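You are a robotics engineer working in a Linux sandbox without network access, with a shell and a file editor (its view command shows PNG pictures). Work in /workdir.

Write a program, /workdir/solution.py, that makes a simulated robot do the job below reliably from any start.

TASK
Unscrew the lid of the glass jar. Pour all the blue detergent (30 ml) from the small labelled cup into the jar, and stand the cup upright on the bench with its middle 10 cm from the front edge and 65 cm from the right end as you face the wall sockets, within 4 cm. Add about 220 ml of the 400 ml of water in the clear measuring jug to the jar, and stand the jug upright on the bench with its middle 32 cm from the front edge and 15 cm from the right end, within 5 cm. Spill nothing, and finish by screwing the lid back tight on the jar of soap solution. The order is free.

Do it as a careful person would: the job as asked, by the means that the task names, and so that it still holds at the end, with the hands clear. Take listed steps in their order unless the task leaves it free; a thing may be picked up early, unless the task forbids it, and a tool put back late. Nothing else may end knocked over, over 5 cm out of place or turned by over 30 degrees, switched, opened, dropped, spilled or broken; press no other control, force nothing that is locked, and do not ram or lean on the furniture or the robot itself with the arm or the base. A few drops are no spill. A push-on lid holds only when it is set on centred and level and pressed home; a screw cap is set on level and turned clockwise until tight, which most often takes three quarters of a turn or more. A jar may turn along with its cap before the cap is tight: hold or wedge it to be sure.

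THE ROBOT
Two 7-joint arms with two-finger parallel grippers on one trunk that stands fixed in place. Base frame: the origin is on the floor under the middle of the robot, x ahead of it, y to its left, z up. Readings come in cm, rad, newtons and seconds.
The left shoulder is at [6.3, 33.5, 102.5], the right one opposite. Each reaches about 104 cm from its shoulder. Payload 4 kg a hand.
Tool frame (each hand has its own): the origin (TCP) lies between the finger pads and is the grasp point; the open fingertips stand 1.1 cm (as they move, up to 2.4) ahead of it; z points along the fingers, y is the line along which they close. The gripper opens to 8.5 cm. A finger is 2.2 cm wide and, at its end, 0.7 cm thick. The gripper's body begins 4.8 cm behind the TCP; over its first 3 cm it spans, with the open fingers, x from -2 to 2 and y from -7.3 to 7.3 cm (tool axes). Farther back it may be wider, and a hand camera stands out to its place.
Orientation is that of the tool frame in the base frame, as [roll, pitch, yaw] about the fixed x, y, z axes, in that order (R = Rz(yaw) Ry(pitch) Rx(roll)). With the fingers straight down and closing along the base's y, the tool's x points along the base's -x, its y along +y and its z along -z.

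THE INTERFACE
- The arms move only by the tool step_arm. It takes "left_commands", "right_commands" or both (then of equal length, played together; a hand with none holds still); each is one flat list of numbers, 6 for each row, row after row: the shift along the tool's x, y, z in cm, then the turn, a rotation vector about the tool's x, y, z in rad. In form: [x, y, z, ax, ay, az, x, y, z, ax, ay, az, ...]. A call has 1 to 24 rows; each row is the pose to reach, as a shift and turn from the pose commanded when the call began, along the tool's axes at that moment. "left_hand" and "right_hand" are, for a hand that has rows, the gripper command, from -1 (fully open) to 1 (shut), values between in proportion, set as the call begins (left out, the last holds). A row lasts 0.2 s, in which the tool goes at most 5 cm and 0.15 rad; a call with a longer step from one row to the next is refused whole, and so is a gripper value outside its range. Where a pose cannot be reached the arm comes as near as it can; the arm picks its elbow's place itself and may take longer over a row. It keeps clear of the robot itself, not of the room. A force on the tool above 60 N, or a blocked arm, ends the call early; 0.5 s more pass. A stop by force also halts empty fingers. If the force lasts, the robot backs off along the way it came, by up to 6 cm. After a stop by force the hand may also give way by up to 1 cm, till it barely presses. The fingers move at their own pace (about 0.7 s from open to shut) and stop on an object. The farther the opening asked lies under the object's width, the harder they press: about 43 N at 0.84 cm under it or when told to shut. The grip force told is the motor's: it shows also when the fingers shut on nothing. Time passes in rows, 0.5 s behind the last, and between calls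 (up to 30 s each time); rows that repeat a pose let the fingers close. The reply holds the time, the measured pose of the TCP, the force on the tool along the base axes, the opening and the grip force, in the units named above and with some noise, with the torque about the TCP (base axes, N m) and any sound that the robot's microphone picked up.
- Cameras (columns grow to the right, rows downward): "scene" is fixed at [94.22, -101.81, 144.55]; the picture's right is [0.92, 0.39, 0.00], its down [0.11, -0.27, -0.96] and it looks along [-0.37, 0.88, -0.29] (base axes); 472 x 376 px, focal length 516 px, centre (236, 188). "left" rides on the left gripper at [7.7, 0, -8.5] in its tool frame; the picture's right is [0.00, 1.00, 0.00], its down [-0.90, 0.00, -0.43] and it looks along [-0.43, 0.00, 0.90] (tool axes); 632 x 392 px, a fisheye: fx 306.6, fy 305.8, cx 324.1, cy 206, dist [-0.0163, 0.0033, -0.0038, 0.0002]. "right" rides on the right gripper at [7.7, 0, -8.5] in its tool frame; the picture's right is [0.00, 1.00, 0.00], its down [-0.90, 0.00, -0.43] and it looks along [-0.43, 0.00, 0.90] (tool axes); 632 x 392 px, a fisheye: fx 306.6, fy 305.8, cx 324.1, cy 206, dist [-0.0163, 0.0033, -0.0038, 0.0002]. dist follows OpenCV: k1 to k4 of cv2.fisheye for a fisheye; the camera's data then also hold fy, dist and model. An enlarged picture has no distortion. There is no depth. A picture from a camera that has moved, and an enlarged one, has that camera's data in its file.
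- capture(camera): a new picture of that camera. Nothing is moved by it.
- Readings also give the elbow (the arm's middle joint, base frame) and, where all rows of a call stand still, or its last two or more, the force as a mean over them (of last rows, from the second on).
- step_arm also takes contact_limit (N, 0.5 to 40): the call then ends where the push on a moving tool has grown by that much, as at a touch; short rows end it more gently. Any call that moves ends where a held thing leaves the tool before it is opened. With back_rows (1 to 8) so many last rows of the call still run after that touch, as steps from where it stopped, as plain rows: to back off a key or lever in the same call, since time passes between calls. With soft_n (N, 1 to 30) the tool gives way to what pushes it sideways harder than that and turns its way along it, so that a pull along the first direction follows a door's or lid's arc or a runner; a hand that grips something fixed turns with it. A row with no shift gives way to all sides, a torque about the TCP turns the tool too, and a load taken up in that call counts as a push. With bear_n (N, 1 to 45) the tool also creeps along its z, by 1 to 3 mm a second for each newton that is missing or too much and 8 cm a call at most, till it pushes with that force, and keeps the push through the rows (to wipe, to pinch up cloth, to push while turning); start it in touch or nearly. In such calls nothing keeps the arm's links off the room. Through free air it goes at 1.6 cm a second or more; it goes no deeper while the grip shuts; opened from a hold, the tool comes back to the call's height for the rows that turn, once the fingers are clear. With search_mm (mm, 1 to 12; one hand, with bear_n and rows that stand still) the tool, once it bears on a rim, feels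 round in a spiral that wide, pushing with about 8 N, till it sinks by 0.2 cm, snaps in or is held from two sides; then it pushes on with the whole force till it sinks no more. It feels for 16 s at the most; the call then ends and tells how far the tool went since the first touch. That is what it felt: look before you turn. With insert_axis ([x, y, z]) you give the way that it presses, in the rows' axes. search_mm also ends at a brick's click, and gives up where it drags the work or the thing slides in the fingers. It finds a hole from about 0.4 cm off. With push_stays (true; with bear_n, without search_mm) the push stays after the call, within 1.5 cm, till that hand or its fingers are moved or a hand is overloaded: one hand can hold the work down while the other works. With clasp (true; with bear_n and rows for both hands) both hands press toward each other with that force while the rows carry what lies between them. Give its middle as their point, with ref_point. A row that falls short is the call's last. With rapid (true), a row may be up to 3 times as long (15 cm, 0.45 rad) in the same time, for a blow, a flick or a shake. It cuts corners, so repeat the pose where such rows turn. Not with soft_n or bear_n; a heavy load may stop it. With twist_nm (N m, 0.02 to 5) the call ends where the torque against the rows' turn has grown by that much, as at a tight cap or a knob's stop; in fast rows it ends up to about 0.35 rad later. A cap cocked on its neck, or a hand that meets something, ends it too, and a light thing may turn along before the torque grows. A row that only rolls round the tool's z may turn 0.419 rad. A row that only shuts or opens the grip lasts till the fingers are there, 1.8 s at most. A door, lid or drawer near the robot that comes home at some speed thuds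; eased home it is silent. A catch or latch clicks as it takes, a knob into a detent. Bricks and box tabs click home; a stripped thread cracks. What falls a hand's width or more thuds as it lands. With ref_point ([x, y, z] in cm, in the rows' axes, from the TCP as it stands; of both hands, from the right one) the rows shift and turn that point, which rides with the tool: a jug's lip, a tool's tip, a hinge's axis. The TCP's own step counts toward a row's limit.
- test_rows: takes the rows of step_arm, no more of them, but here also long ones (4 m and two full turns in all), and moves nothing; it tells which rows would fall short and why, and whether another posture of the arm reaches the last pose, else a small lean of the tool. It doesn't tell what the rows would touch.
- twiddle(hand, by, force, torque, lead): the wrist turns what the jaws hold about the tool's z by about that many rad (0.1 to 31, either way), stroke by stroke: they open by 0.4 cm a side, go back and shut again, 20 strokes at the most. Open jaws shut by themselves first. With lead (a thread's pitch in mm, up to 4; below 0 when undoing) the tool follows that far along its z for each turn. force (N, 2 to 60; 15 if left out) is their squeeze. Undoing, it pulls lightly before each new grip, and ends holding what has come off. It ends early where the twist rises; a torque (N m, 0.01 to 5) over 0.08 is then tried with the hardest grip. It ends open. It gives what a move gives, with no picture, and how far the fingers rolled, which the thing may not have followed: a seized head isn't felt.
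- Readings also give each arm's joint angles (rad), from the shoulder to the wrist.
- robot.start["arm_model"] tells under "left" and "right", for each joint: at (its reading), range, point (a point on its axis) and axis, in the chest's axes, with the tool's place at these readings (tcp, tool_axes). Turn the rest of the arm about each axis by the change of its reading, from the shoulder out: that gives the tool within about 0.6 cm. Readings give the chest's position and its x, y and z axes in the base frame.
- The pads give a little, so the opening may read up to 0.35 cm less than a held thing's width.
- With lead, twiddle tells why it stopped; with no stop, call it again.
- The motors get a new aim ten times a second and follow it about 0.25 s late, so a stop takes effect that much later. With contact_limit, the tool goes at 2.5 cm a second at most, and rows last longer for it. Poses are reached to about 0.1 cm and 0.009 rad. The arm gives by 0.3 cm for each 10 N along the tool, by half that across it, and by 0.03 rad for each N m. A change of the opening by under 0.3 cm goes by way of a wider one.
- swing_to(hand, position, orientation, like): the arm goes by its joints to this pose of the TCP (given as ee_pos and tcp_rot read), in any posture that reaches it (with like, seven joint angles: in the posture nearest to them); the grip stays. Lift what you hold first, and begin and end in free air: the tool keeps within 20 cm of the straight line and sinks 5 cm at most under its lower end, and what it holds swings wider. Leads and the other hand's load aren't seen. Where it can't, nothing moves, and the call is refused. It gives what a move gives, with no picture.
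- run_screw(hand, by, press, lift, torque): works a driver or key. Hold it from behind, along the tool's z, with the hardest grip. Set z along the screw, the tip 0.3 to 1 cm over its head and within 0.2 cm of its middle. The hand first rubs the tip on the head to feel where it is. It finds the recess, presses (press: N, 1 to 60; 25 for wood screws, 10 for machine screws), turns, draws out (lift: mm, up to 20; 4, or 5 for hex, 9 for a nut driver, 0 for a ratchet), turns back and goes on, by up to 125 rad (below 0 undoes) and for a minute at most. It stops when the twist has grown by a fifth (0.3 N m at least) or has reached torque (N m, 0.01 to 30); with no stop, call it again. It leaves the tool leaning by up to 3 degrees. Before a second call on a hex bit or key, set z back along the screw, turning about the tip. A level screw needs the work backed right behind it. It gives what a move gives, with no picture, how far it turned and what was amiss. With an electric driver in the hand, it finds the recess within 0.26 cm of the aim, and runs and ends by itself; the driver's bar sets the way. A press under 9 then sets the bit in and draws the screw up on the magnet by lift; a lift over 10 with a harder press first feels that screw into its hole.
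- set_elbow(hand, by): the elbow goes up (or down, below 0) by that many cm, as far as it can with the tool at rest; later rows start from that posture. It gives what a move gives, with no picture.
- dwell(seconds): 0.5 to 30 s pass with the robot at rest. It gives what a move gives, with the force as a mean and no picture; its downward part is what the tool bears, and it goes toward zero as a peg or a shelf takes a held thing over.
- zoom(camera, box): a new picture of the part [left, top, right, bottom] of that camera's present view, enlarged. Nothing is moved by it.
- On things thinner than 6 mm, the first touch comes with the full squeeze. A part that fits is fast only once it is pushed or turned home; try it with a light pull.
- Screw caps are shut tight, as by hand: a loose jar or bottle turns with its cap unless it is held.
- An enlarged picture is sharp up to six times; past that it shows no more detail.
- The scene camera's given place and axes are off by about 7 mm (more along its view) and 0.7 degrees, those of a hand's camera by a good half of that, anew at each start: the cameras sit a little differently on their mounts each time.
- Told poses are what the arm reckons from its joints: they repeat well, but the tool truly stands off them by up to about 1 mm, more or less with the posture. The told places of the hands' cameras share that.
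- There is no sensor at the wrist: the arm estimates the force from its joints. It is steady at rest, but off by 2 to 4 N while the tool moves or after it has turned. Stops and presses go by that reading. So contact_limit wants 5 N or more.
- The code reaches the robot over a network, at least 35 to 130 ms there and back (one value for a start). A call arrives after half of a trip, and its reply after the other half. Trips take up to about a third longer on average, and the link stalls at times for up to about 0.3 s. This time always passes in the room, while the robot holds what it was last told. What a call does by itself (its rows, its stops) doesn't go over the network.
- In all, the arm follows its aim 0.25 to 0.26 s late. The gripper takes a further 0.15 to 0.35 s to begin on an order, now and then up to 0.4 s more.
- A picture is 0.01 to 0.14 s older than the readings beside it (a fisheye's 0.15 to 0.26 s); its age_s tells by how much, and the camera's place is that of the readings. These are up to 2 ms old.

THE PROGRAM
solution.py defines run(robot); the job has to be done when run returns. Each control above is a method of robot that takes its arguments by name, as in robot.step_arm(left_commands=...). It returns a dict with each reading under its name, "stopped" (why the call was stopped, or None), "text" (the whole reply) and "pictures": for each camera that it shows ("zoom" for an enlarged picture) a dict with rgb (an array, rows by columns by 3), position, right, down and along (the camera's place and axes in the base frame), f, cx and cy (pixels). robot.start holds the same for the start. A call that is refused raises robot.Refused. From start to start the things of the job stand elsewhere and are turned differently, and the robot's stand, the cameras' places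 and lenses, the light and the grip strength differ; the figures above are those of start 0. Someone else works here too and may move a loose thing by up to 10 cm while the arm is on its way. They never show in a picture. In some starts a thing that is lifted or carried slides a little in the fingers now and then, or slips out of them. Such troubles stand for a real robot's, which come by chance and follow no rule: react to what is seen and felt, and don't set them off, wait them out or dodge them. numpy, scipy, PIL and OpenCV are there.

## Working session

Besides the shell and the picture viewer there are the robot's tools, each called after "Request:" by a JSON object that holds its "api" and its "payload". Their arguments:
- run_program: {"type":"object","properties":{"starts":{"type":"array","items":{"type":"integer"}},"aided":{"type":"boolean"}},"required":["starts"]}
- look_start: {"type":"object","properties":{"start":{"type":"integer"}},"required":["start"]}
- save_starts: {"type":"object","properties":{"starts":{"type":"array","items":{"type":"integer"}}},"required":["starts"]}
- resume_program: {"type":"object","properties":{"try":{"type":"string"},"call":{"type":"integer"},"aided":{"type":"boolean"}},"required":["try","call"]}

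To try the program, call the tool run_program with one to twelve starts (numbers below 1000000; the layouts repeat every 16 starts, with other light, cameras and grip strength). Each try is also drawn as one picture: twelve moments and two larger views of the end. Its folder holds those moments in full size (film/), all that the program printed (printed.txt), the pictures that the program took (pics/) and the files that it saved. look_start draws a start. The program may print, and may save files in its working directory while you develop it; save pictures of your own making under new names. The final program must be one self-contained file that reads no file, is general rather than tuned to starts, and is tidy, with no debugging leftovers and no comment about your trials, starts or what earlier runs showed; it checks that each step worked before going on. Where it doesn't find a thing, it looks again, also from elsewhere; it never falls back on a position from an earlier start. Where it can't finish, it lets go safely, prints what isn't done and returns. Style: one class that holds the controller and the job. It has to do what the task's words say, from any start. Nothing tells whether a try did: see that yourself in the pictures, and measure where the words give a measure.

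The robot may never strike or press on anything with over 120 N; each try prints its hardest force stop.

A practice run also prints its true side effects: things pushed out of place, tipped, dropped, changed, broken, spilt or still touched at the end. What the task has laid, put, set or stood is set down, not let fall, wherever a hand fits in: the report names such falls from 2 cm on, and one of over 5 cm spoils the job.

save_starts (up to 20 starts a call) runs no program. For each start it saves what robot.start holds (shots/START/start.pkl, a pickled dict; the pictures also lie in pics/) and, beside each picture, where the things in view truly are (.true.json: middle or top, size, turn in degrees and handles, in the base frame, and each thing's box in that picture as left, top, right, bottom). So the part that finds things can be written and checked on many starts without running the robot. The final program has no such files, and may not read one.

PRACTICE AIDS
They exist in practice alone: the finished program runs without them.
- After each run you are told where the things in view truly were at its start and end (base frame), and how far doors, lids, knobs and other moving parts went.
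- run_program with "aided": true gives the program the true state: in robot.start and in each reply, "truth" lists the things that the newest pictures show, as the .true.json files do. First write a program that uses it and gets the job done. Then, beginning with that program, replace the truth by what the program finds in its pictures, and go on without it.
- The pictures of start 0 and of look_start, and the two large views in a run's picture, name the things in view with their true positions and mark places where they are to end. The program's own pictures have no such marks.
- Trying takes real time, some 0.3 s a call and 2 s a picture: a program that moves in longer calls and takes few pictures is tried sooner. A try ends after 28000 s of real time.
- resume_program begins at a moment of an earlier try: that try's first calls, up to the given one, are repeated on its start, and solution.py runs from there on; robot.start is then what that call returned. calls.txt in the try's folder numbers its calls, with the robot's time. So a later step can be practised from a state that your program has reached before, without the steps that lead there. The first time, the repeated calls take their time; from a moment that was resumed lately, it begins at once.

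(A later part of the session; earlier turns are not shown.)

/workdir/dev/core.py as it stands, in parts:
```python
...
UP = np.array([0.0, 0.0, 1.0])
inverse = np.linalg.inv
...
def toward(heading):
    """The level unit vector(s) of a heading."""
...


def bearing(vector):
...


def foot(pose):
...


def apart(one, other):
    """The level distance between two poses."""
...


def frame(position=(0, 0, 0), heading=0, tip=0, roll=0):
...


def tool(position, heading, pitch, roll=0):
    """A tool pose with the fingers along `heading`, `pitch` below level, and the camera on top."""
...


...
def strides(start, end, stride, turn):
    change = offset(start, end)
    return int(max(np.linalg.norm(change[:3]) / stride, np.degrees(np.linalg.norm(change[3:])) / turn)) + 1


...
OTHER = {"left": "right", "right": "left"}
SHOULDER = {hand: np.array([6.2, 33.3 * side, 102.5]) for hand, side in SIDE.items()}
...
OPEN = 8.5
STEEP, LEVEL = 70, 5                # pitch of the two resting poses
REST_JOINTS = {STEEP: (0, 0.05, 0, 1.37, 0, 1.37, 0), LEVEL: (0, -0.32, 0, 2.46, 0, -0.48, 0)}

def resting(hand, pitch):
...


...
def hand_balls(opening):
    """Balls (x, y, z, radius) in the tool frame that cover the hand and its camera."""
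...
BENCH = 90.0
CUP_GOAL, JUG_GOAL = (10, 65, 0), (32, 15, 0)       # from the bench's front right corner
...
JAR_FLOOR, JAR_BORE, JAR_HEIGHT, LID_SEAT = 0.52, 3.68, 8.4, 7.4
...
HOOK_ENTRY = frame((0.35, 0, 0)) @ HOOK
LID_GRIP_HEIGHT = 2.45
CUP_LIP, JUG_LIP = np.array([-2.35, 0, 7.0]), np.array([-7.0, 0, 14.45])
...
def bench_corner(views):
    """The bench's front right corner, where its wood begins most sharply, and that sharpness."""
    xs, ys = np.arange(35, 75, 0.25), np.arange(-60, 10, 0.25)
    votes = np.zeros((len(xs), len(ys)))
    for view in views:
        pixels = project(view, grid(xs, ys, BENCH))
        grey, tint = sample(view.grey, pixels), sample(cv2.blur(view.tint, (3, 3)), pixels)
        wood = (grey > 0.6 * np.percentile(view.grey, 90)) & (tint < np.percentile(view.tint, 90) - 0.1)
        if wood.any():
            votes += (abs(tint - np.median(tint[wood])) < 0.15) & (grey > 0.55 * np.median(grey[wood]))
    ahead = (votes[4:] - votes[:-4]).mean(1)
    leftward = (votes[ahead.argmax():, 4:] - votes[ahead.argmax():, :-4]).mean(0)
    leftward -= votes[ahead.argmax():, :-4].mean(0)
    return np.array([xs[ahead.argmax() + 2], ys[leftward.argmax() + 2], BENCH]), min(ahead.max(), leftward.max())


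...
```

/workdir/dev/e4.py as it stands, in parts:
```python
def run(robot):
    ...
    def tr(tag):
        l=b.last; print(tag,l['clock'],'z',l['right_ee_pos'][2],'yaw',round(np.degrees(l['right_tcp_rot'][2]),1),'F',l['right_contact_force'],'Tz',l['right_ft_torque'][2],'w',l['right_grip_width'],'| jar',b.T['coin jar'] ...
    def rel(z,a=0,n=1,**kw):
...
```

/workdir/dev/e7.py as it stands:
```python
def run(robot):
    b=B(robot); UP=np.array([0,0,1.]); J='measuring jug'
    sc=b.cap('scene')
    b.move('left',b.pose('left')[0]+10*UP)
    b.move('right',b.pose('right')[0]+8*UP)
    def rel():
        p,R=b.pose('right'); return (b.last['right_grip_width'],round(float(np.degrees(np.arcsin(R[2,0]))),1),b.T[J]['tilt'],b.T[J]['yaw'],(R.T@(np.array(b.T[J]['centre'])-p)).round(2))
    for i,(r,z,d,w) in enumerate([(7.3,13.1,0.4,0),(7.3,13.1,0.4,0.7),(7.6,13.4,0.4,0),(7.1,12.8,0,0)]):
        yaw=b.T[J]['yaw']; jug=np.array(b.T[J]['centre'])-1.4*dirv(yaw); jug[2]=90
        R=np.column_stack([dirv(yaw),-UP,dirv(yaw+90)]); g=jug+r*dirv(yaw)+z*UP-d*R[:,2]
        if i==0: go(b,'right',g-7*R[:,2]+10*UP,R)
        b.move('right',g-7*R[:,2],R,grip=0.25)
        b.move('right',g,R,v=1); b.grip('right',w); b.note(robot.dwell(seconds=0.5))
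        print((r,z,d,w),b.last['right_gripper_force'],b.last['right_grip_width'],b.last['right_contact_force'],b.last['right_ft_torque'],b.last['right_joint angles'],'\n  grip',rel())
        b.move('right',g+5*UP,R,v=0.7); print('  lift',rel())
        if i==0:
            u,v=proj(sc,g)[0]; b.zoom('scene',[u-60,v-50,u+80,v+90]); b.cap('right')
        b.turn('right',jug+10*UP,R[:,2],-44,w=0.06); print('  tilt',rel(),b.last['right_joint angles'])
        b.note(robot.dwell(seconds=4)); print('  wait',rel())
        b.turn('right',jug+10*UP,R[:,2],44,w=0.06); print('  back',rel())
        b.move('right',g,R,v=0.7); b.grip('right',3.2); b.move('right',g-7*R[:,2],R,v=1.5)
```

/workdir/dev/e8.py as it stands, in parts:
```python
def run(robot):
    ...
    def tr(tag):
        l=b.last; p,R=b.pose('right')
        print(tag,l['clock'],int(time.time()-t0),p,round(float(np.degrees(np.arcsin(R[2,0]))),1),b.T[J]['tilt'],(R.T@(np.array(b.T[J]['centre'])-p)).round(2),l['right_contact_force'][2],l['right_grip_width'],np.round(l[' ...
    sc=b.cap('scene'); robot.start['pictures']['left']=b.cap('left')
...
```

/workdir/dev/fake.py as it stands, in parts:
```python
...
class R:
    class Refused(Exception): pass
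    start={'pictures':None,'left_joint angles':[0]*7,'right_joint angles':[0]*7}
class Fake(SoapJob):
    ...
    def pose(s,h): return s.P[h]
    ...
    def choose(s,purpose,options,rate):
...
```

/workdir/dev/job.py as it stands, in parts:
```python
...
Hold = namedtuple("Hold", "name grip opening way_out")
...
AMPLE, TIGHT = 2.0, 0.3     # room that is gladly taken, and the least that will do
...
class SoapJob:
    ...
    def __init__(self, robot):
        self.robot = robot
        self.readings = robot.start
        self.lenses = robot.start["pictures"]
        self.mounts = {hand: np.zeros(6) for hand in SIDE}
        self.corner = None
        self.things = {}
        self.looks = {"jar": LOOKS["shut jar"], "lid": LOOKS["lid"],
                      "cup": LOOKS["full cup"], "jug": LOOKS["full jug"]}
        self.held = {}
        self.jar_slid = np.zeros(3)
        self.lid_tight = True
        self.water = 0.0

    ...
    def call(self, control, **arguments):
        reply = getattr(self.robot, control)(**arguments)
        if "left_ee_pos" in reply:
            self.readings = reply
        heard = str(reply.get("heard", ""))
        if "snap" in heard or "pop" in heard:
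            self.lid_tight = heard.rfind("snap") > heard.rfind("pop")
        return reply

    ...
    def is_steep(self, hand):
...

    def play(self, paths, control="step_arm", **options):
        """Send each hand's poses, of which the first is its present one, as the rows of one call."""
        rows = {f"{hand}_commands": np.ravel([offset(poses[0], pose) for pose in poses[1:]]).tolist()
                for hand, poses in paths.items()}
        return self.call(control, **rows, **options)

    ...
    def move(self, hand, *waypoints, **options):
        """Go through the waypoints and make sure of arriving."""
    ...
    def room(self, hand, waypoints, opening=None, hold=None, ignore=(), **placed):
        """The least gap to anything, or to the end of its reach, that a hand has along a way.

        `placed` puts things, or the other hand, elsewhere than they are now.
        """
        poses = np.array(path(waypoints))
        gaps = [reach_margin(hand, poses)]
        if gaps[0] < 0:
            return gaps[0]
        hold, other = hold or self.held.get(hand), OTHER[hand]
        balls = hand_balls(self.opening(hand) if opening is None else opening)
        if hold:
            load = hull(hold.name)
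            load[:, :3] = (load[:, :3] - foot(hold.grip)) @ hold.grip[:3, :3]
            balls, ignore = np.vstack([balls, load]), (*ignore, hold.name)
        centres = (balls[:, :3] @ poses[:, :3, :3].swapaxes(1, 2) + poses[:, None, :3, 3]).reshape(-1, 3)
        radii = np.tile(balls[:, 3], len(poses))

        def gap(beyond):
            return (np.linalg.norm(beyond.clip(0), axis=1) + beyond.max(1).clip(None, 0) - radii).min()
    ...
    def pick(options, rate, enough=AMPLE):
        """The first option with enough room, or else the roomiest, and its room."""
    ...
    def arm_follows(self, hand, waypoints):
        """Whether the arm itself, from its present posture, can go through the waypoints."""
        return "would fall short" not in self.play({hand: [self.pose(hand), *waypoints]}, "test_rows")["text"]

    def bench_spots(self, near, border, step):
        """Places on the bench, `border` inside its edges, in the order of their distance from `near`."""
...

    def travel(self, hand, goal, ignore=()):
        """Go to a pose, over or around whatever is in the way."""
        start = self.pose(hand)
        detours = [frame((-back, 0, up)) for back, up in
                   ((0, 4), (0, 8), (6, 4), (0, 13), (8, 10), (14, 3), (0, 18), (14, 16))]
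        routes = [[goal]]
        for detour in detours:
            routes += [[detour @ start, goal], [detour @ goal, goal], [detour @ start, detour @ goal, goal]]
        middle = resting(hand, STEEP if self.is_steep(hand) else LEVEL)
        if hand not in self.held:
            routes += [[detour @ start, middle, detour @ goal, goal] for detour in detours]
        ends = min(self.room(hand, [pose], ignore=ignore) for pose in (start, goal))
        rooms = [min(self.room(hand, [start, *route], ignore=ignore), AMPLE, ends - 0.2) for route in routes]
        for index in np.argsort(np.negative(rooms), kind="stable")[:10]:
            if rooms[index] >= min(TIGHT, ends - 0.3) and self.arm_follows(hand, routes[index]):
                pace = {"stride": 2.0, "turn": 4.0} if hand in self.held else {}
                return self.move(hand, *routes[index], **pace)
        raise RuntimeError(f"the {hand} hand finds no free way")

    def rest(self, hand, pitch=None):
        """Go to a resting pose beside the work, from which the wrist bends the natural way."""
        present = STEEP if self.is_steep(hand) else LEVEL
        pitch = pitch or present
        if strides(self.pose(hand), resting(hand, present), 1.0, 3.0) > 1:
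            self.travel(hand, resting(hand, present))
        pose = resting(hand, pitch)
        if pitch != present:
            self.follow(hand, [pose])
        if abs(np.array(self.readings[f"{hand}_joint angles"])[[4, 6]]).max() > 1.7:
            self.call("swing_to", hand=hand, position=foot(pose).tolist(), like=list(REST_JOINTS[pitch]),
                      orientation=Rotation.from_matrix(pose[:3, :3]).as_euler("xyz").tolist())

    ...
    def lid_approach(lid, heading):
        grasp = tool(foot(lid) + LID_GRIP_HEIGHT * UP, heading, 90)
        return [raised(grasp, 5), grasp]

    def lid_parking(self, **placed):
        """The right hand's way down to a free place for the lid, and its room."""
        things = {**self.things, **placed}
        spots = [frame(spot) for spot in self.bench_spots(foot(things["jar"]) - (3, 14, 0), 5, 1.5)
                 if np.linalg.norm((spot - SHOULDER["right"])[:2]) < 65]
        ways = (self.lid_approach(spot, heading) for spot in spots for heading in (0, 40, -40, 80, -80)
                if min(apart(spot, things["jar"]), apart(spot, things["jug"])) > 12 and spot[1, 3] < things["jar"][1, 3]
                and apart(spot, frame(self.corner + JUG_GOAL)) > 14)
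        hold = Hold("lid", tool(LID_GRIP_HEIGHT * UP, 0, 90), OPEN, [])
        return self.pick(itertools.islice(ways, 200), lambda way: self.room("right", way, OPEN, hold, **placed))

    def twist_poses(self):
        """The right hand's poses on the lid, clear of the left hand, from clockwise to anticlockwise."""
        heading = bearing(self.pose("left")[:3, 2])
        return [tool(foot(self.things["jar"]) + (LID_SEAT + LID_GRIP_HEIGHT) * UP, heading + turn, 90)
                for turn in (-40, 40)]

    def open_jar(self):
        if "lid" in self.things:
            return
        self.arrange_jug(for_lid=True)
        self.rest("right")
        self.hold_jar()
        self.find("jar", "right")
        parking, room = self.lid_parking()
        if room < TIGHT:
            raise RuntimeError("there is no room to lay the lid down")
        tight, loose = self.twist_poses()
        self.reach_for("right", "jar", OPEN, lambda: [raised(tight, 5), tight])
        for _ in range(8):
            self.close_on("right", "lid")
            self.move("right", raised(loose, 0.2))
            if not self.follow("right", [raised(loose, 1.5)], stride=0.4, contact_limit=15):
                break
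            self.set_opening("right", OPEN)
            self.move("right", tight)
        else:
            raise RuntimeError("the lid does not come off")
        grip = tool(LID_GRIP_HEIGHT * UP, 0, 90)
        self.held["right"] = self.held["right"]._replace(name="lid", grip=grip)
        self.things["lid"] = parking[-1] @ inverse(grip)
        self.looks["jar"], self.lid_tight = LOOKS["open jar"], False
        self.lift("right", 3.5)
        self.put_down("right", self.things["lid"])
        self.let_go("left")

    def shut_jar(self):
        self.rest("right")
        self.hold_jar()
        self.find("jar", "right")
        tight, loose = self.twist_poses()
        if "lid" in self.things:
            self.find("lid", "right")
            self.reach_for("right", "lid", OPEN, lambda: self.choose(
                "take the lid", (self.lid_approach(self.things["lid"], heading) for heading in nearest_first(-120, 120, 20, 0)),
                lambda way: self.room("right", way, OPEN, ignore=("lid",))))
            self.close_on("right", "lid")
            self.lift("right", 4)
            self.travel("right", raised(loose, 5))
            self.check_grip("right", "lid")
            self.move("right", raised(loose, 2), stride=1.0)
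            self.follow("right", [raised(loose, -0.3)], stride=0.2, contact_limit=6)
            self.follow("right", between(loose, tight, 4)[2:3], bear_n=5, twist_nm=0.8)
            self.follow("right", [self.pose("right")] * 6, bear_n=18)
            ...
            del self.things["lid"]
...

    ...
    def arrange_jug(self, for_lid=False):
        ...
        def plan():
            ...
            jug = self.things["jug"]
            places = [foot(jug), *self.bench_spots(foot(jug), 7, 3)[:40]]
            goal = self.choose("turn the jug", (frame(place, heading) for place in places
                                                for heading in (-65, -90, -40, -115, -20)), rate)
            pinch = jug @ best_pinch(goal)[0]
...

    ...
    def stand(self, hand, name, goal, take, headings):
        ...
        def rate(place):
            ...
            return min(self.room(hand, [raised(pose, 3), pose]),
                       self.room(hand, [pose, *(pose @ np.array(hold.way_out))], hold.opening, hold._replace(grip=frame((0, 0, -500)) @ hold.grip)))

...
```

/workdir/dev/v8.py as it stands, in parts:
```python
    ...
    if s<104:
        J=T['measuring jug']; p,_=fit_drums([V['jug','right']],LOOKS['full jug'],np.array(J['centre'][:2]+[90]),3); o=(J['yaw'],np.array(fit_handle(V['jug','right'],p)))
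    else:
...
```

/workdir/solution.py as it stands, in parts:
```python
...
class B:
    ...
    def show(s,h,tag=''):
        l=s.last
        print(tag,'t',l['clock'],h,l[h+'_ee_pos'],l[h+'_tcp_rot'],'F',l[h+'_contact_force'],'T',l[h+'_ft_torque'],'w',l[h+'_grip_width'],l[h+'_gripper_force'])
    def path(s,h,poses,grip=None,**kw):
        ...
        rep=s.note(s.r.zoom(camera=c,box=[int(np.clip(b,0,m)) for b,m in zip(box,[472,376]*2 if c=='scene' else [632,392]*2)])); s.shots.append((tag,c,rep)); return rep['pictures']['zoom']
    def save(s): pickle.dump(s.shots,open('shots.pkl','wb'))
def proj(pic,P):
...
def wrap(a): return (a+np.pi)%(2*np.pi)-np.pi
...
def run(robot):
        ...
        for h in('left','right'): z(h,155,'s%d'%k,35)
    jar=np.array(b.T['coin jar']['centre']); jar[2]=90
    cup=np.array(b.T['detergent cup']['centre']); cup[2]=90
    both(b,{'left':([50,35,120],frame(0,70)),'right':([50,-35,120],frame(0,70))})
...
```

```bash
cd /workdir/dev; python3 - <<'E'
s=open('core.py').read()
s=s.replace("{STEEP: (0, 0.05, 0, 1.37, 0, 1.37, 0), LEVEL: (0, -0.32, 0, 2.46, 0, -0.48, 0)}","{STEEP: (0, 0.13, 0, 1.25, 0, 1.41, 0), LEVEL: (0, -0.2, 0, 2.46, 0, -0.6, 0)}")
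s=s.replace('''    ahead = (votes[4:] - votes[:-4]).mean(1)
    leftward = (votes[ahead.argmax():, 4:] - votes[ahead.argmax():, :-4]).mean(0)
    leftward -= votes[ahead.argmax():, :-4].mean(0)
    return np.array([xs[ahead.argmax() + 2], ys[leftward.argmax() + 2], BENCH]), min(ahead.max(), leftward.max())''','''    ahead = (votes[4:] - votes[:-4]).mean(1)
    leftward = (votes[ahead.argmax():, 4:] - 2 * votes[ahead.argmax():, :-4]).mean(0)
    return np.array([xs[ahead.argmax() + 4], ys[leftward.argmax() + 2], BENCH]), min(ahead.max(), leftward.max())''')
open('core.py','w').write(s)
s=open('job.py').read()
s=s.replace('''        `placed` puts things, or the other hand, elsewhere than they are now.''','''        The hand is taken as it is now, unless its `opening` (and `hold`) is given. `placed` puts
        things, or the other hand, elsewhere than they are now.''')
s=s.replace('''        hold, other = hold or self.held.get(hand), OTHER[hand]
        balls = hand_balls(self.opening(hand) if opening is None else opening)
''','''        if opening is None:
            opening, hold = self.opening(hand), self.held.get(hand)
        balls, other = hand_balls(opening), OTHER[hand]
''')
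s=s.replace(", hold.opening, hold._replace(grip=frame((0, 0, -500)) @ hold.grip)))",", hold.opening, ignore=(name,)))")
a=s.index("    def travel("); b=s.index("    def rest(")
s=s[:a]+'''    def travel(self, hand, goal):
        """Go to a pose, over or around whatever is in the way."""
        def gates(pose):
            inward = toward(bearing(SHOULDER[hand] - foot(pose)))
            shifted = (frame(back * inward + up * UP) @ pose for back in (0, 7, 15) for up in (0, 5, 11, 18))
            return [gate for gate in shifted if self.room(hand, [pose, gate]) >= least]

        def length(route):
            return np.linalg.norm(np.diff([foot(pose) for pose in (start, *route)], axis=0), axis=1).sum()

        def rate(route):
            return self.room(hand, [start, *route])

        start = self.pose(hand)
        enough = min(AMPLE, self.room(hand, [start]) - 0.2, self.room(hand, [goal]) - 0.2)
        least = min(TIGHT, enough)
        ends = list(itertools.product(gates(start), gates(goal)))
        routes = sorted(([first, last, goal] for first, last in ends), key=length)
        if hand not in self.held:
            middle = resting(hand, STEEP if self.is_steep(hand) else LEVEL)
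            routes += sorted(([first, middle, last, goal] for first, last in ends), key=length)
        for _ in range(8):
            route, room = self.pick(routes, rate, enough)
            if room < least:
                break
            if self.arm_follows(hand, route):
                return self.move(hand, *route, **({"stride": 2.0, "turn": 4.0} if hand in self.held else {}))
            routes = [other for other in routes if other is not route]
        raise RuntimeError(f"the {hand} hand finds no free way")

'''+s[b:]
a=s.index("        spots = [frame(spot) for spot in self.bench_spots(foot(things"); b=s.index("    def twist_poses")
s=s[:a]+'''        jar = things["jar"]
        spots = [spot for spot in map(frame, self.bench_spots(foot(jar) - (2, 13, 0), 5.5, 1.5)[:150])
                 if 11.5 < apart(spot, jar) < 19 and apart(spot, things["jug"]) > 12
                 and apart(spot, frame(SHOULDER["right"])) < 66 and apart(spot, frame(self.corner + JUG_GOAL)) > 14]
        return self.pick((self.lid_approach(spot, heading) for spot in spots[:12] for heading in (0, 40, -40, 80, -80)),
                         lambda way: self.room("right", way, OPEN, Hold("lid", LID_GRIP, OPEN, []), **placed))

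'''+s[b:]
s=s.replace('''        grip = tool(LID_GRIP_HEIGHT * UP, 0, 90)
        self.held["right"] = self.held["right"]._replace(name="lid", grip=grip)
        self.things["lid"] = parking[-1] @ inverse(grip)''','''        self.held["right"] = self.held["right"]._replace(name="lid", grip=LID_GRIP)
        self.things["lid"] = parking[-1] @ inverse(LID_GRIP)''')
s=s.replace("tool(foot(lid) + LID_GRIP_HEIGHT * UP, heading, 90)","frame(foot(lid), heading) @ LID_GRIP")
s=s.replace('''[tool(foot(self.things["jar"]) + (LID_SEAT + LID_GRIP_HEIGHT) * UP, heading + turn, 90)
                for turn in (-40, 40)]''','''[frame(foot(self.things["jar"]) + LID_SEAT * UP, heading + turn) @ LID_GRIP for turn in (-40, 40)]''')
s=s.replace('''            places = [foot(jug), *self.bench_spots(foot(jug), 7, 3)[:40]]
            goal = self.choose("turn the jug", (frame(place, heading) for place in places
                                                for heading in (-65, -90, -40, -115, -20)), rate)''','''            goals = [frame(place, -65 + turn) for place in (foot(jug), *self.bench_spots(foot(jug), 7, 3)[:50])
                     for turn in (0, -25, 25, -50, 45)]
            goals.sort(key=lambda pose: apart(pose, jug) + 0.3 * abs(bearing(pose[:3, 0]) + 65))
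            goal = self.choose("turn the jug", goals, rate)''')
open('job.py','w').write(s)
s=open('core.py').read()
s=s.replace("LID_GRIP_HEIGHT = 2.45","LID_GRIP = tool((0, 0, 2.45), 0, 90)")
s=s.replace("    return int(max(np.linalg.norm(change[:3]) / stride, np.degrees(np.linalg.norm(change[3:])) / turn)) + 1","    return int(max(np.linalg.norm(change[:3]) / stride, np.degrees(np.linalg.norm(change[3:])) / turn)) + 1")
open('core.py','w').write(s)
E
python3 fake.py | sed 's/cup@.*jug@/jug@/; s/>jug\[32. 15.\]-80//; s/>lid\[-.*\]0 >jar.*\]0//'
cat > wrap.py <<'E'

# ---------------- development wrapper
import pickle as _pickle, time as _time, builtins as _b, traceback as _tb, sys as _sys
_LOG=open("log.txt","w",buffering=1); _T0=_time.time()
np.set_printoptions(precision=2,suppress=True,linewidth=200)
def log(*a): _b.print(*a,file=_LOG)
def print(*a):
    e=_sys.exc_info()[2]; log('PRINT',*a,'/'.join(f.name for f in _tb.extract_tb(e)[1:]) if e else ''); _b.print(*[str(x)[:90] for x in a])
NAMES={'coin jar':'jar','lid':'lid','detergent cup':'cup','measuring jug':'jug'}
_fit=fit_drums; _last={}
def fit_drums(views,drums,middle,span):
    r=_fit(views,drums,middle,span); _last['fit']=r; _last.setdefault('fits',[]).append(round(float(r[1]),2)); return r
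_fh=fit_handle
def fit_handle(v,m):
    r=_fh(v,m); _last['handle']=np.array(r); return r
_fl=fit_level
def fit_level(v,m):
    r=_fl(v,m); log('   level',np.array(r)); return r
class Dev(SoapJob):
    def __init__(s,robot):
        s.n=0; s.T={}; s.rel={}; s.shots=[]; s.tag=''; s.readings=robot.start; s.held={}; s.truth(robot.start,'start'); super().__init__(robot)
    def true(s,n):
        t=s.T.get(n)
        return None if t is None else np.array(t['centre'])-(1.4*toward(t['yaw']) if n=='jug' else 0)
    def truth(s,rep,where):
        for t in rep.get('truth') or []:
            n=NAMES.get(t['name'],t['name']); o=s.T.get(n); s.T[n]=t
            if o is None or 'yaw' not in t: continue
            h=[h for h,x in s.held.items() if x.name==n or (n=='lid' and x.name=='jar' and 'lid' not in s.things)]
            if h:
                h=h[0] if n=='jar' else h[-1]
                if s.readings[h+'_gripper_force']<8: s.rel.pop(n,None); continue
                r=np.r_[(inverse(s.pose(h))@[*t['centre'],1])[:3]]
                if n not in s.rel or abs(r-s.rel[n]).max()>0.2: log(s.n,'   inhand' if n not in s.rel or abs(r-s.rel[n]).max()>2.5 else '   SLID',n,r,'tilt',t['tilt'],'w',s.opening(h),where); s.rel[n]=r
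            else:
                s.rel.pop(n,None)
                if np.linalg.norm(np.subtract(t['centre'],o['centre']))>0.35: log(s.n,'   MOVED',n,o['centre'],o['yaw'],'->',t['centre'],t['yaw'],t['tilt'],where,'L',s.readings['left_ee_pos'],'R',s.readings['right_ee_pos'])
    def call(s,control,**a):
        r=super().call(control,**a); s.n+=1
        where='/'.join(dict.fromkeys(f.name for f in _tb.extract_stack()[-12:] if hasattr(SoapJob,f.name) and f.name not in('run','attempt','call','play','follow','move')))
        if r.get('stopped') and 'as much as was asked' not in r['stopped']: log(s.n,'   STOP',r['stopped'][:200],where)
        if r.get('heard'): log(s.n,'   heard',r['heard'],where)
        if control=='test_rows' and 'would fall short' in r['text']: log(s.n,'   SHORT',r['text'][:160],where)
        if control=='swing_to': log(s.n,'   SWING',where)
        if control=='zoom': s.shots.append((s.n,where,a['camera'],r['pictures']['zoom'],dict(s.T)))
        if VERBOSE and control=='step_arm' and set(a)&{'bear_n','twist_nm','search_mm'}: log(s.n,'   press',{k:v for k,v in a.items() if 'comm' not in k},r['right_ee_pos'],r['right_tcp_rot'],r['right_contact_force'],r['right_ft_torque'],(r['stopped'] or '')[:70],s.T.get('lid',{}).get('foot_top_z'))
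        s.truth(r,where); return r
    def err(s,n,p):
        t=s.true(n); return '' if t is None else (p-t)[:2]
    def find(s,name,hand,*a,**k):
        _last['fits']=[]
        try: return super().find(name,hand,*a,**k)
        finally: log(s.n,'  find',name,hand,foot(s.things[name])[:2],s.err(name,foot(s.things[name])),_last['fits'],(_last.get('handle'),s.T.get('jug',{}).get('yaw')) if name=='jug' else '')
    def still_there(s,name,hand,*a,**k):
        r=super().still_there(name,hand,*a,**k); log(s.n,'  there' if r else '  NOT THERE',name,hand,s.err(name,_last['fit'][0]),round(_last['fit'][1],2)); return r
    def close_on(s,hand,part):
        try: super().close_on(hand,part)
        finally: log(s.n,'  grip',part,s.opening(hand),s.readings[hand+'_gripper_force'],np.array(s.readings[hand+'_joint angles']))
    def attempt(s,step):
        log(s.n,'STEP',step.__name__,'t',s.readings['clock'],'real',int(_time.time()-_T0))
        _pickle.dump({k:v for k,v in s.__dict__.items() if k not in('robot','shots','readings')},open(f'state{s.n}.pkl','wb'))
        return super().attempt(step)
    def pour_stages(s,at):
        if not DRY: return super().pour_stages(at)
        s.move('right',*map(at,np.linspace(0,30,11))); s.move('right',*map(at,np.linspace(30,0,11))); s.water=220
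def run(robot):
    j=Dev(robot)
    try: j.run()
    finally:
        log('END',j.readings['clock'],int(_time.time()-_T0),j.corner,j.lid_tight); _pickle.dump((j.mounts,j.shots),open('shots.pkl','wb'))
E
cat > mk.sh <<'E'
#!/bin/bash
# mk.sh DRY VERBOSE
cd /workdir; (cat dev/core.py dev/job.py; echo "DRY=$1; VERBOSE=$2"; cat dev/wrap.py) > solution.py
E
chmod +x mk.sh; ./mk.sh 1 1
```

```text
0 1s handle@14/90 >jug[ 7. 13.]-40 jar@-10/10 lid@-50/90 >lid[19. 20.]0 >jar[13. 32.]0 jug@50/-0 (pour -65 5.4)  jar@-10/10 lid@-80/90  
1 1s handle@-10/90 >jug[7. 7.]-65 jar@-20/10 lid@-60/90 >lid[18. 16.]0 >jar[11. 28.]0 jug@25/-0 (pour -65 5.8)  jar@-20/10 lid@-60/90  
2 2s handle@119/60 >jug[19. 16.]-65 jar@-20/10 lid@-60/90 >lid[ 6. 22.]-80 >jar[ 8. 36.]0 jug@25/-0 (pour -65 8.6)  jar@-20/10 lid@-40/90  
3 1s handle@105/90 >jug[10. 13.]-65 jar@-20/10 lid@-60/90 >lid[19. 24.]0 >jar[12. 36.]0 jug@25/-0 (pour -65 6.1)  jar@-20/10 lid@20/90  
4 1s handle@145/75 >jug[7. 7.]-65 jar@-20/10 lid@-60/90 >lid[18. 18.]-80 >jar[14. 30.]0 jug@25/-0 (pour -65 6.8)  jar@-20/10 lid@-60/90  
5 1s handle@60/60 >jug[19. 19.]-65 jar@-20/10 lid@-60/90 >lid[ 6. 13.]-40 >jar[ 6. 30.]0 jug@25/-0 (pour -65 7.7)  jar@-20/10 lid@0/90  
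6 1s handle@52/60 >jug[22. 19.]-65 jar@-10/10 lid@-50/90 >lid[ 6. 20.]-40 >jar[ 9. 34.]0 jug@25/-0 (pour -65 6.9)  jar@-10/10 lid@-40/90  
7 1s handle@67/60 >jug[22. 22.]-65 jar@-20/10 lid@-60/90 >lid[ 6. 19.]-40 >jar[ 8. 32.]0 jug@25/-0 (pour -65 8.5)  jar@-20/10 lid@-40/90  
8 1s handle@-143/75 >jug[ 8. 17.]-40 jar@-20/10 lid@-60/90 >lid[18. 26.]0 >jar[10. 38.]0 jug@50/-0 (pour -65 7.3)  jar@-20/10 lid@0/90  
9 2s handle@8/90 >jug[10. 10.]-65 jar@-20/10 lid@-60/90 >lid[19. 20.]0 >jar[12. 30.]0 jug@25/-0 (pour -65 6.3)  jar@-20/10 lid@-80/90  
10 1s handle@-3/90 >jug[13.  7.]-65 jar@-10/10 lid@-50/90 >lid[ 8. 24.]-40 >jar[ 8. 36.]0 jug@25/-0 (pour -65 6.5)  jar@-10/10 lid@-40/90  
11 1s handle@-53/90 >jug[11. 11.]-65 jar@-20/10 lid@-60/90 >lid[12. 26.]-40 >jar[13. 39.]0 jug@25/-0 (pour -65 4.1)  jar@-20/10 lid@-40/90  
12 2s handle@19/90 >jug[16.  7.]-65 jar@-10/10 lid@-50/90 >lid[12. 24.]-40 >jar[14. 37.]0 jug@25/-0 (pour -65 4.1)  jar@-10/10 lid@-40/90  
13 1s handle@97/75 >jug[19. 10.]-65 jar@-20/10 lid@-60/90 >lid[ 6. 16.]-80 >jar[10. 29.]0 jug@25/-0 (pour -65 2.1)  jar@-20/10 lid@-60/90  
14 1s handle@101/90 >jug[7. 7.]-65 jar@-20/10 lid@-60/90 >lid[18. 16.]0 >jar[12. 29.]0 jug@25/-0 (pour -60 3.6)  jar@-20/10 lid@-60/90  
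15 5s handle@7/60 >jug[19. 10.]-115 jar@-20/10 lid@-60/90 >lid[ 6. 19.]-80 >jar[ 8. 32.]0 jug@-25/-0 (pour -65 8.5)  jar@-20/10 lid@-40/90  
```

Request:
{"api": "run_program", "payload": {"starts": [119,120,127,128], "aided": true}}

```text
start 119: the program crashed; ended at 0 s after 0 calls; force stops 0; side effects: none; picture: runs/018_start119/film.png
truly, at the start (base frame, cm): coin jar middle [69.4, -3.2, 94.2], turned 100.0 degrees; detergent cup middle [66.2, 18.9, 93.5], turned -137.0 degrees; measuring jug middle [64.8, -18.1, 97.2], turned -88.0 degrees; lid middle [69.4, -3.2, 98.7], turned 100.0 degrees; spray bottle trigger middle [78.3, 19.5, 112.5], turned to -0.0 degrees (shut 0.0, open 20.0)
truly, at the end (base frame, cm): coin jar middle [69.4, -3.2, 94.2], turned 100.0 degrees; detergent cup middle [66.2, 18.9, 93.5], turned -137.0 degrees; measuring jug middle [64.8, -18.1, 97.2], turned -88.0 degrees; lid middle [69.4, -3.2, 98.7], turned 100.0 degrees; spray bottle trigger middle [78.3, 19.5, 112.5], turned to -0.0 degrees (shut 0.0, open 20.0)
truly, parts that move: spray bottle trigger turns from 0 (shut) to 20 (open) degrees: -0 at the start, -0 to -0 on the way, -0 at the end
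Traceback (most recent call last):
  File "solution.py", line 1111, in run
    try: j.run()
         ~~~~~^^
  File "solution.py", line 387, in run
    while steps and self.attempt(steps[0][1]):
                    ~~~~~~~~~~~~^^^^^^^^^^^^^
  File "solution.py", line 1104, in attempt
    _pickle.dump({k:v for k,v in s.__dict__.items() if k not in('robot','shots','readings')},open(f'state{s.n}.pkl','wb'))
    ~~~~~~~~~~~~^^^^^^^^^^^^^^^^^^^^^^^^^^^^^^^^^^^^^^^^^^^^^^^^^^^^^^^^^^^^^^^^^^^^^^^^^^^^^^^^^^^^^^^^^^^^^^^^^^^^^^^^^^
_pickle.PicklingError: Can't pickle <class '<run_path>.Drum'>: import of module '<run_path>' failed

start 120: the program crashed; ended at 0 s after 0 calls; force stops 0; side effects: none; picture: runs/018_start120/film.png
truly, at the start (base frame, cm): coin jar middle [61.5, 0.0, 94.2], turned -123.0 degrees; detergent cup middle [59.5, 16.9, 93.5], turned -99.0 degrees; measuring jug middle [58.9, -20.1, 97.2], turned 31.0 degrees; lid middle [61.5, 0.0, 98.7], turned -123.0 degrees; spray bottle trigger middle [73.3, 19.5, 112.5], turned to -0.0 degrees (shut 0.0, open 20.0)
truly, at the end (base frame, cm): coin jar middle [61.5, 0.0, 94.2], turned -123.0 degrees; detergent cup middle [59.5, 16.9, 93.5], turned -99.0 degrees; measuring jug middle [58.9, -20.1, 97.2], turned 31.0 degrees; lid middle [61.5, 0.0, 98.7], turned -123.0 degrees; spray bottle trigger middle [73.3, 19.5, 112.5], turned to -0.0 degrees (shut 0.0, open 20.0)
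truly, parts that move: spray bottle trigger turns from 0 (shut) to 20 (open) degrees: -0 at the start, -0 to -0 on the way, -0 at the end
Traceback (most recent call last):
  File "solution.py", line 1111, in run
    try: j.run()
         ~~~~~^^
  File "solution.py", line 387, in run
    while steps and self.attempt(steps[0][1]):
                    ~~~~~~~~~~~~^^^^^^^^^^^^^
  File "solution.py", line 1104, in attempt
    _pickle.dump({k:v for k,v in s.__dict__.items() if k not in('robot','shots','readings')},open(f'state{s.n}.pkl','wb'))
    ~~~~~~~~~~~~^^^^^^^^^^^^^^^^^^^^^^^^^^^^^^^^^^^^^^^^^^^^^^^^^^^^^^^^^^^^^^^^^^^^^^^^^^^^^^^^^^^^^^^^^^^^^^^^^^^^^^^^^^
_pickle.PicklingError: Can't pickle <class '<run_path>.Drum'>: import of module '<run_path>' failed

start 127: the program crashed; ended at 0 s after 0 calls; force stops 0; side effects: none; picture: runs/018_start127/film.png
truly, at the start (base frame, cm): coin jar middle [67.0, -5.5, 94.2], turned 50.0 degrees; detergent cup middle [67.8, 18.0, 93.5], turned 150.0 degrees; measuring jug middle [63.9, -26.8, 97.2], turned -173.0 degrees; lid middle [67.0, -5.5, 98.7], turned 50.0 degrees; spray bottle trigger middle [78.3, 19.5, 112.5], turned to -0.0 degrees (shut 0.0, open 20.0)
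truly, at the end (base frame, cm): coin jar middle [67.0, -5.5, 94.2], turned 50.0 degrees; detergent cup middle [67.8, 18.0, 93.5], turned 150.0 degrees; measuring jug middle [63.9, -26.8, 97.2], turned -173.0 degrees; lid middle [67.0, -5.5, 98.7], turned 50.0 degrees; spray bottle trigger middle [78.3, 19.5, 112.5], turned to -0.0 degrees (shut 0.0, open 20.0)
truly, parts that move: spray bottle trigger turns from 0 (shut) to 20 (open) degrees: -0 at the start, -0 to -0 on the way, -0 at the end
Traceback (most recent call last):
  File "solution.py", line 1111, in run
    try: j.run()
         ~~~~~^^
  File "solution.py", line 387, in run
    while steps and self.attempt(steps[0][1]):
                    ~~~~~~~~~~~~^^^^^^^^^^^^^
  File "solution.py", line 1104, in attempt
    _pickle.dump({k:v for k,v in s.__dict__.items() if k not in('robot','shots','readings')},open(f'state{s.n}.pkl','wb'))
    ~~~~~~~~~~~~^^^^^^^^^^^^^^^^^^^^^^^^^^^^^^^^^^^^^^^^^^^^^^^^^^^^^^^^^^^^^^^^^^^^^^^^^^^^^^^^^^^^^^^^^^^^^^^^^^^^^^^^^^
_pickle.PicklingError: Can't pickle <class '<run_path>.Drum'>: import of module '<run_path>' failed

start 128: the program crashed; ended at 0 s after 0 calls; force stops 0; side effects: none; picture: runs/018_start128/film.png
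truly, at the start (base frame, cm): coin jar middle [58.1, -1.2, 94.2], turned -48.0 degrees; detergent cup middle [58.0, 19.7, 93.5], turned -85.0 degrees; measuring jug middle [51.7, -18.7, 97.2], turned -166.0 degrees; lid middle [58.1, -1.2, 98.7], turned -48.0 degrees; spray bottle trigger middle [68.3, 24.5, 112.5], turned to -0.0 degrees (shut 0.0, open 20.0); spray bottle middle [72.0, 24.5, 103.5], turned 0.0 degrees
truly, at the end (base frame, cm): coin jar middle [58.1, -1.2, 94.2], turned -48.0 degrees; detergent cup middle [58.0, 19.7, 93.5], turned -85.0 degrees; measuring jug middle [51.7, -18.7, 97.2], turned -166.0 degrees; lid middle [58.1, -1.2, 98.7], turned -48.0 degrees; spray bottle trigger middle [68.3, 24.5, 112.5], turned to -0.0 degrees (shut 0.0, open 20.0); spray bottle middle [72.0, 24.5, 103.5], turned 0.0 degrees
truly, parts that move: spray bottle trigger turns from 0 (shut) to 20 (open) degrees: -0 at the start, -0 to -0 on the way, -0 at the end
Traceback (most recent call last):
  File "solution.py", line 1111, in run
    try: j.run()
         ~~~~~^^
  File "solution.py", line 387, in run
    while steps and self.attempt(steps[0][1]):
                    ~~~~~~~~~~~~^^^^^^^^^^^^^
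  File "solution.py", line 1104, in attempt
    _pickle.dump({k:v for k,v in s.__dict__.items() if k not in('robot','shots','readings')},open(f'state{s.n}.pkl','wb'))
    ~~~~~~~~~~~~^^^^^^^^^^^^^^^^^^^^^^^^^^^^^^^^^^^^^^^^^^^^^^^^^^^^^^^^^^^^^^^^^^^^^^^^^^^^^^^^^^^^^^^^^^^^^^^^^^^^^^^^^^
_pickle.PicklingError: Can't pickle <class '<run_path>.Drum'>: import of module '<run_path>' failed
```

```bash
cd /workdir && wc -l dev/core.py dev/job.py dev/wrap.py && cat dev/mk.sh && cat dev/wrap.py
```

```text
  348 dev/core.py
  694 dev/job.py
   70 dev/wrap.py
 1112 total
#!/bin/bash
# mk.sh DRY VERBOSE
cd /workdir; (cat dev/core.py dev/job.py; echo "DRY=$1; VERBOSE=$2"; cat dev/wrap.py) > solution.py

# ---------------- development wrapper
import pickle as _pickle, time as _time, builtins as _b, traceback as _tb, sys as _sys
_LOG=open("log.txt","w",buffering=1); _T0=_time.time()
np.set_printoptions(precision=2,suppress=True,linewidth=200)
def log(*a): _b.print(*a,file=_LOG)
def print(*a):
    e=_sys.exc_info()[2]; log('PRINT',*a,'/'.join(f.name for f in _tb.extract_tb(e)[1:]) if e else ''); _b.print(*[str(x)[:90] for x in a])
NAMES={'coin jar':'jar','lid':'lid','detergent cup':'cup','measuring jug':'jug'}
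_fit=fit_drums; _last={}
def fit_drums(views,drums,middle,span):
    r=_fit(views,drums,middle,span); _last['fit']=r; _last.setdefault('fits',[]).append(round(float(r[1]),2)); return r
_fh=fit_handle
def fit_handle(v,m):
    r=_fh(v,m); _last['handle']=np.array(r); return r
_fl=fit_level
def fit_level(v,m):
    r=_fl(v,m); log('   level',np.array(r)); return r
class Dev(SoapJob):
    def __init__(s,robot):
        s.n=0; s.T={}; s.rel={}; s.shots=[]; s.tag=''; s.readings=robot.start; s.held={}; s.truth(robot.start,'start'); super().__init__(robot)
    def true(s,n):
        t=s.T.get(n)
        return None if t is None else np.array(t['centre'])-(1.4*toward(t['yaw']) if n=='jug' else 0)
    def truth(s,rep,where):
        for t in rep.get('truth') or []:
            n=NAMES.get(t['name'],t['name']); o=s.T.get(n); s.T[n]=t
            if o is None or 'yaw' not in t: continue
            h=[h for h,x in s.held.items() if x.name==n or (n=='lid' and x.name=='jar' and 'lid' not in s.things)]
            if h:
                h=h[0] if n=='jar' else h[-1]
                if s.readings[h+'_gripper_force']<8: s.rel.pop(n,None); continue
                r=np.r_[(inverse(s.pose(h))@[*t['centre'],1])[:3]]
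                if n not in s.rel or abs(r-s.rel[n]).max()>0.2: log(s.n,'   inhand' if n not in s.rel or abs(r-s.rel[n]).max()>2.5 else '   SLID',n,r,'tilt',t['tilt'],'w',s.opening(h),where); s.rel[n]=r
            else:
                s.rel.pop(n,None)
                if np.linalg.norm(np.subtract(t['centre'],o['centre']))>0.35: log(s.n,'   MOVED',n,o['centre'],o['yaw'],'->',t['centre'],t['yaw'],t['tilt'],where,'L',s.readings['left_ee_pos'],'R',s.readings['right_ee_pos'])
    def call(s,control,**a):
        r=super().call(control,**a); s.n+=1
        where='/'.join(dict.fromkeys(f.name for f in _tb.extract_stack()[-12:] if hasattr(SoapJob,f.name) and f.name not in('run','attempt','call','play','follow','move')))
        if r.get('stopped') and 'as much as was asked' not in r['stopped']: log(s.n,'   STOP',r['stopped'][:200],where)
        if r.get('heard'): log(s.n,'   heard',r['heard'],where)
        if control=='test_rows' and 'would fall short' in r['text']: log(s.n,'   SHORT',r['text'][:160],where)
        if control=='swing_to': log(s.n,'   SWING',where)
        if control=='zoom': s.shots.append((s.n,where,a['camera'],r['pictures']['zoom'],dict(s.T)))
        if VERBOSE and control=='step_arm' and set(a)&{'bear_n','twist_nm','search_mm'}: log(s.n,'   press',{k:v for k,v in a.items() if 'comm' not in k},r['right_ee_pos'],r['right_tcp_rot'],r['right_contact_force'],r['right_ft_torque'],(r['stopped'] or '')[:70],s.T.get('lid',{}).get('foot_top_z'))
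        s.truth(r,where); return r
    def err(s,n,p):
        t=s.true(n); return '' if t is None else (p-t)[:2]
    def find(s,name,hand,*a,**k):
        _last['fits']=[]
        try: return super().find(name,hand,*a,**k)
        finally: log(s.n,'  find',name,hand,foot(s.things[name])[:2],s.err(name,foot(s.things[name])),_last['fits'],(_last.get('handle'),s.T.get('jug',{}).get('yaw')) if name=='jug' else '')
    def still_there(s,name,hand,*a,**k):
        r=super().still_there(name,hand,*a,**k); log(s.n,'  there' if r else '  NOT THERE',name,hand,s.err(name,_last['fit'][0]),round(_last['fit'][1],2)); return r
    def close_on(s,hand,part):
        try: super().close_on(hand,part)
        finally: log(s.n,'  grip',part,s.opening(hand),s.readings[hand+'_gripper_force'],np.array(s.readings[hand+'_joint angles']))
    def attempt(s,step):
        log(s.n,'STEP',step.__name__,'t',s.readings['clock'],'real',int(_time.time()-_T0))
        _pickle.dump({k:v for k,v in s.__dict__.items() if k not in('robot','shots','readings')},open(f'state{s.n}.pkl','wb'))
        return super().attempt(step)
    def pour_stages(s,at):
        if not DRY: return super().pour_stages(at)
        s.move('right',*map(at,np.linspace(0,30,11))); s.move('right',*map(at,np.linspace(30,0,11))); s.water=220
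def run(robot):
    j=Dev(robot)
    try: j.run()
    finally:
        log('END',j.readings['clock'],int(_time.time()-_T0),j.corner,j.lid_tight); _pickle.dump((j.mounts,j.shots),open('shots.pkl','wb'))
```

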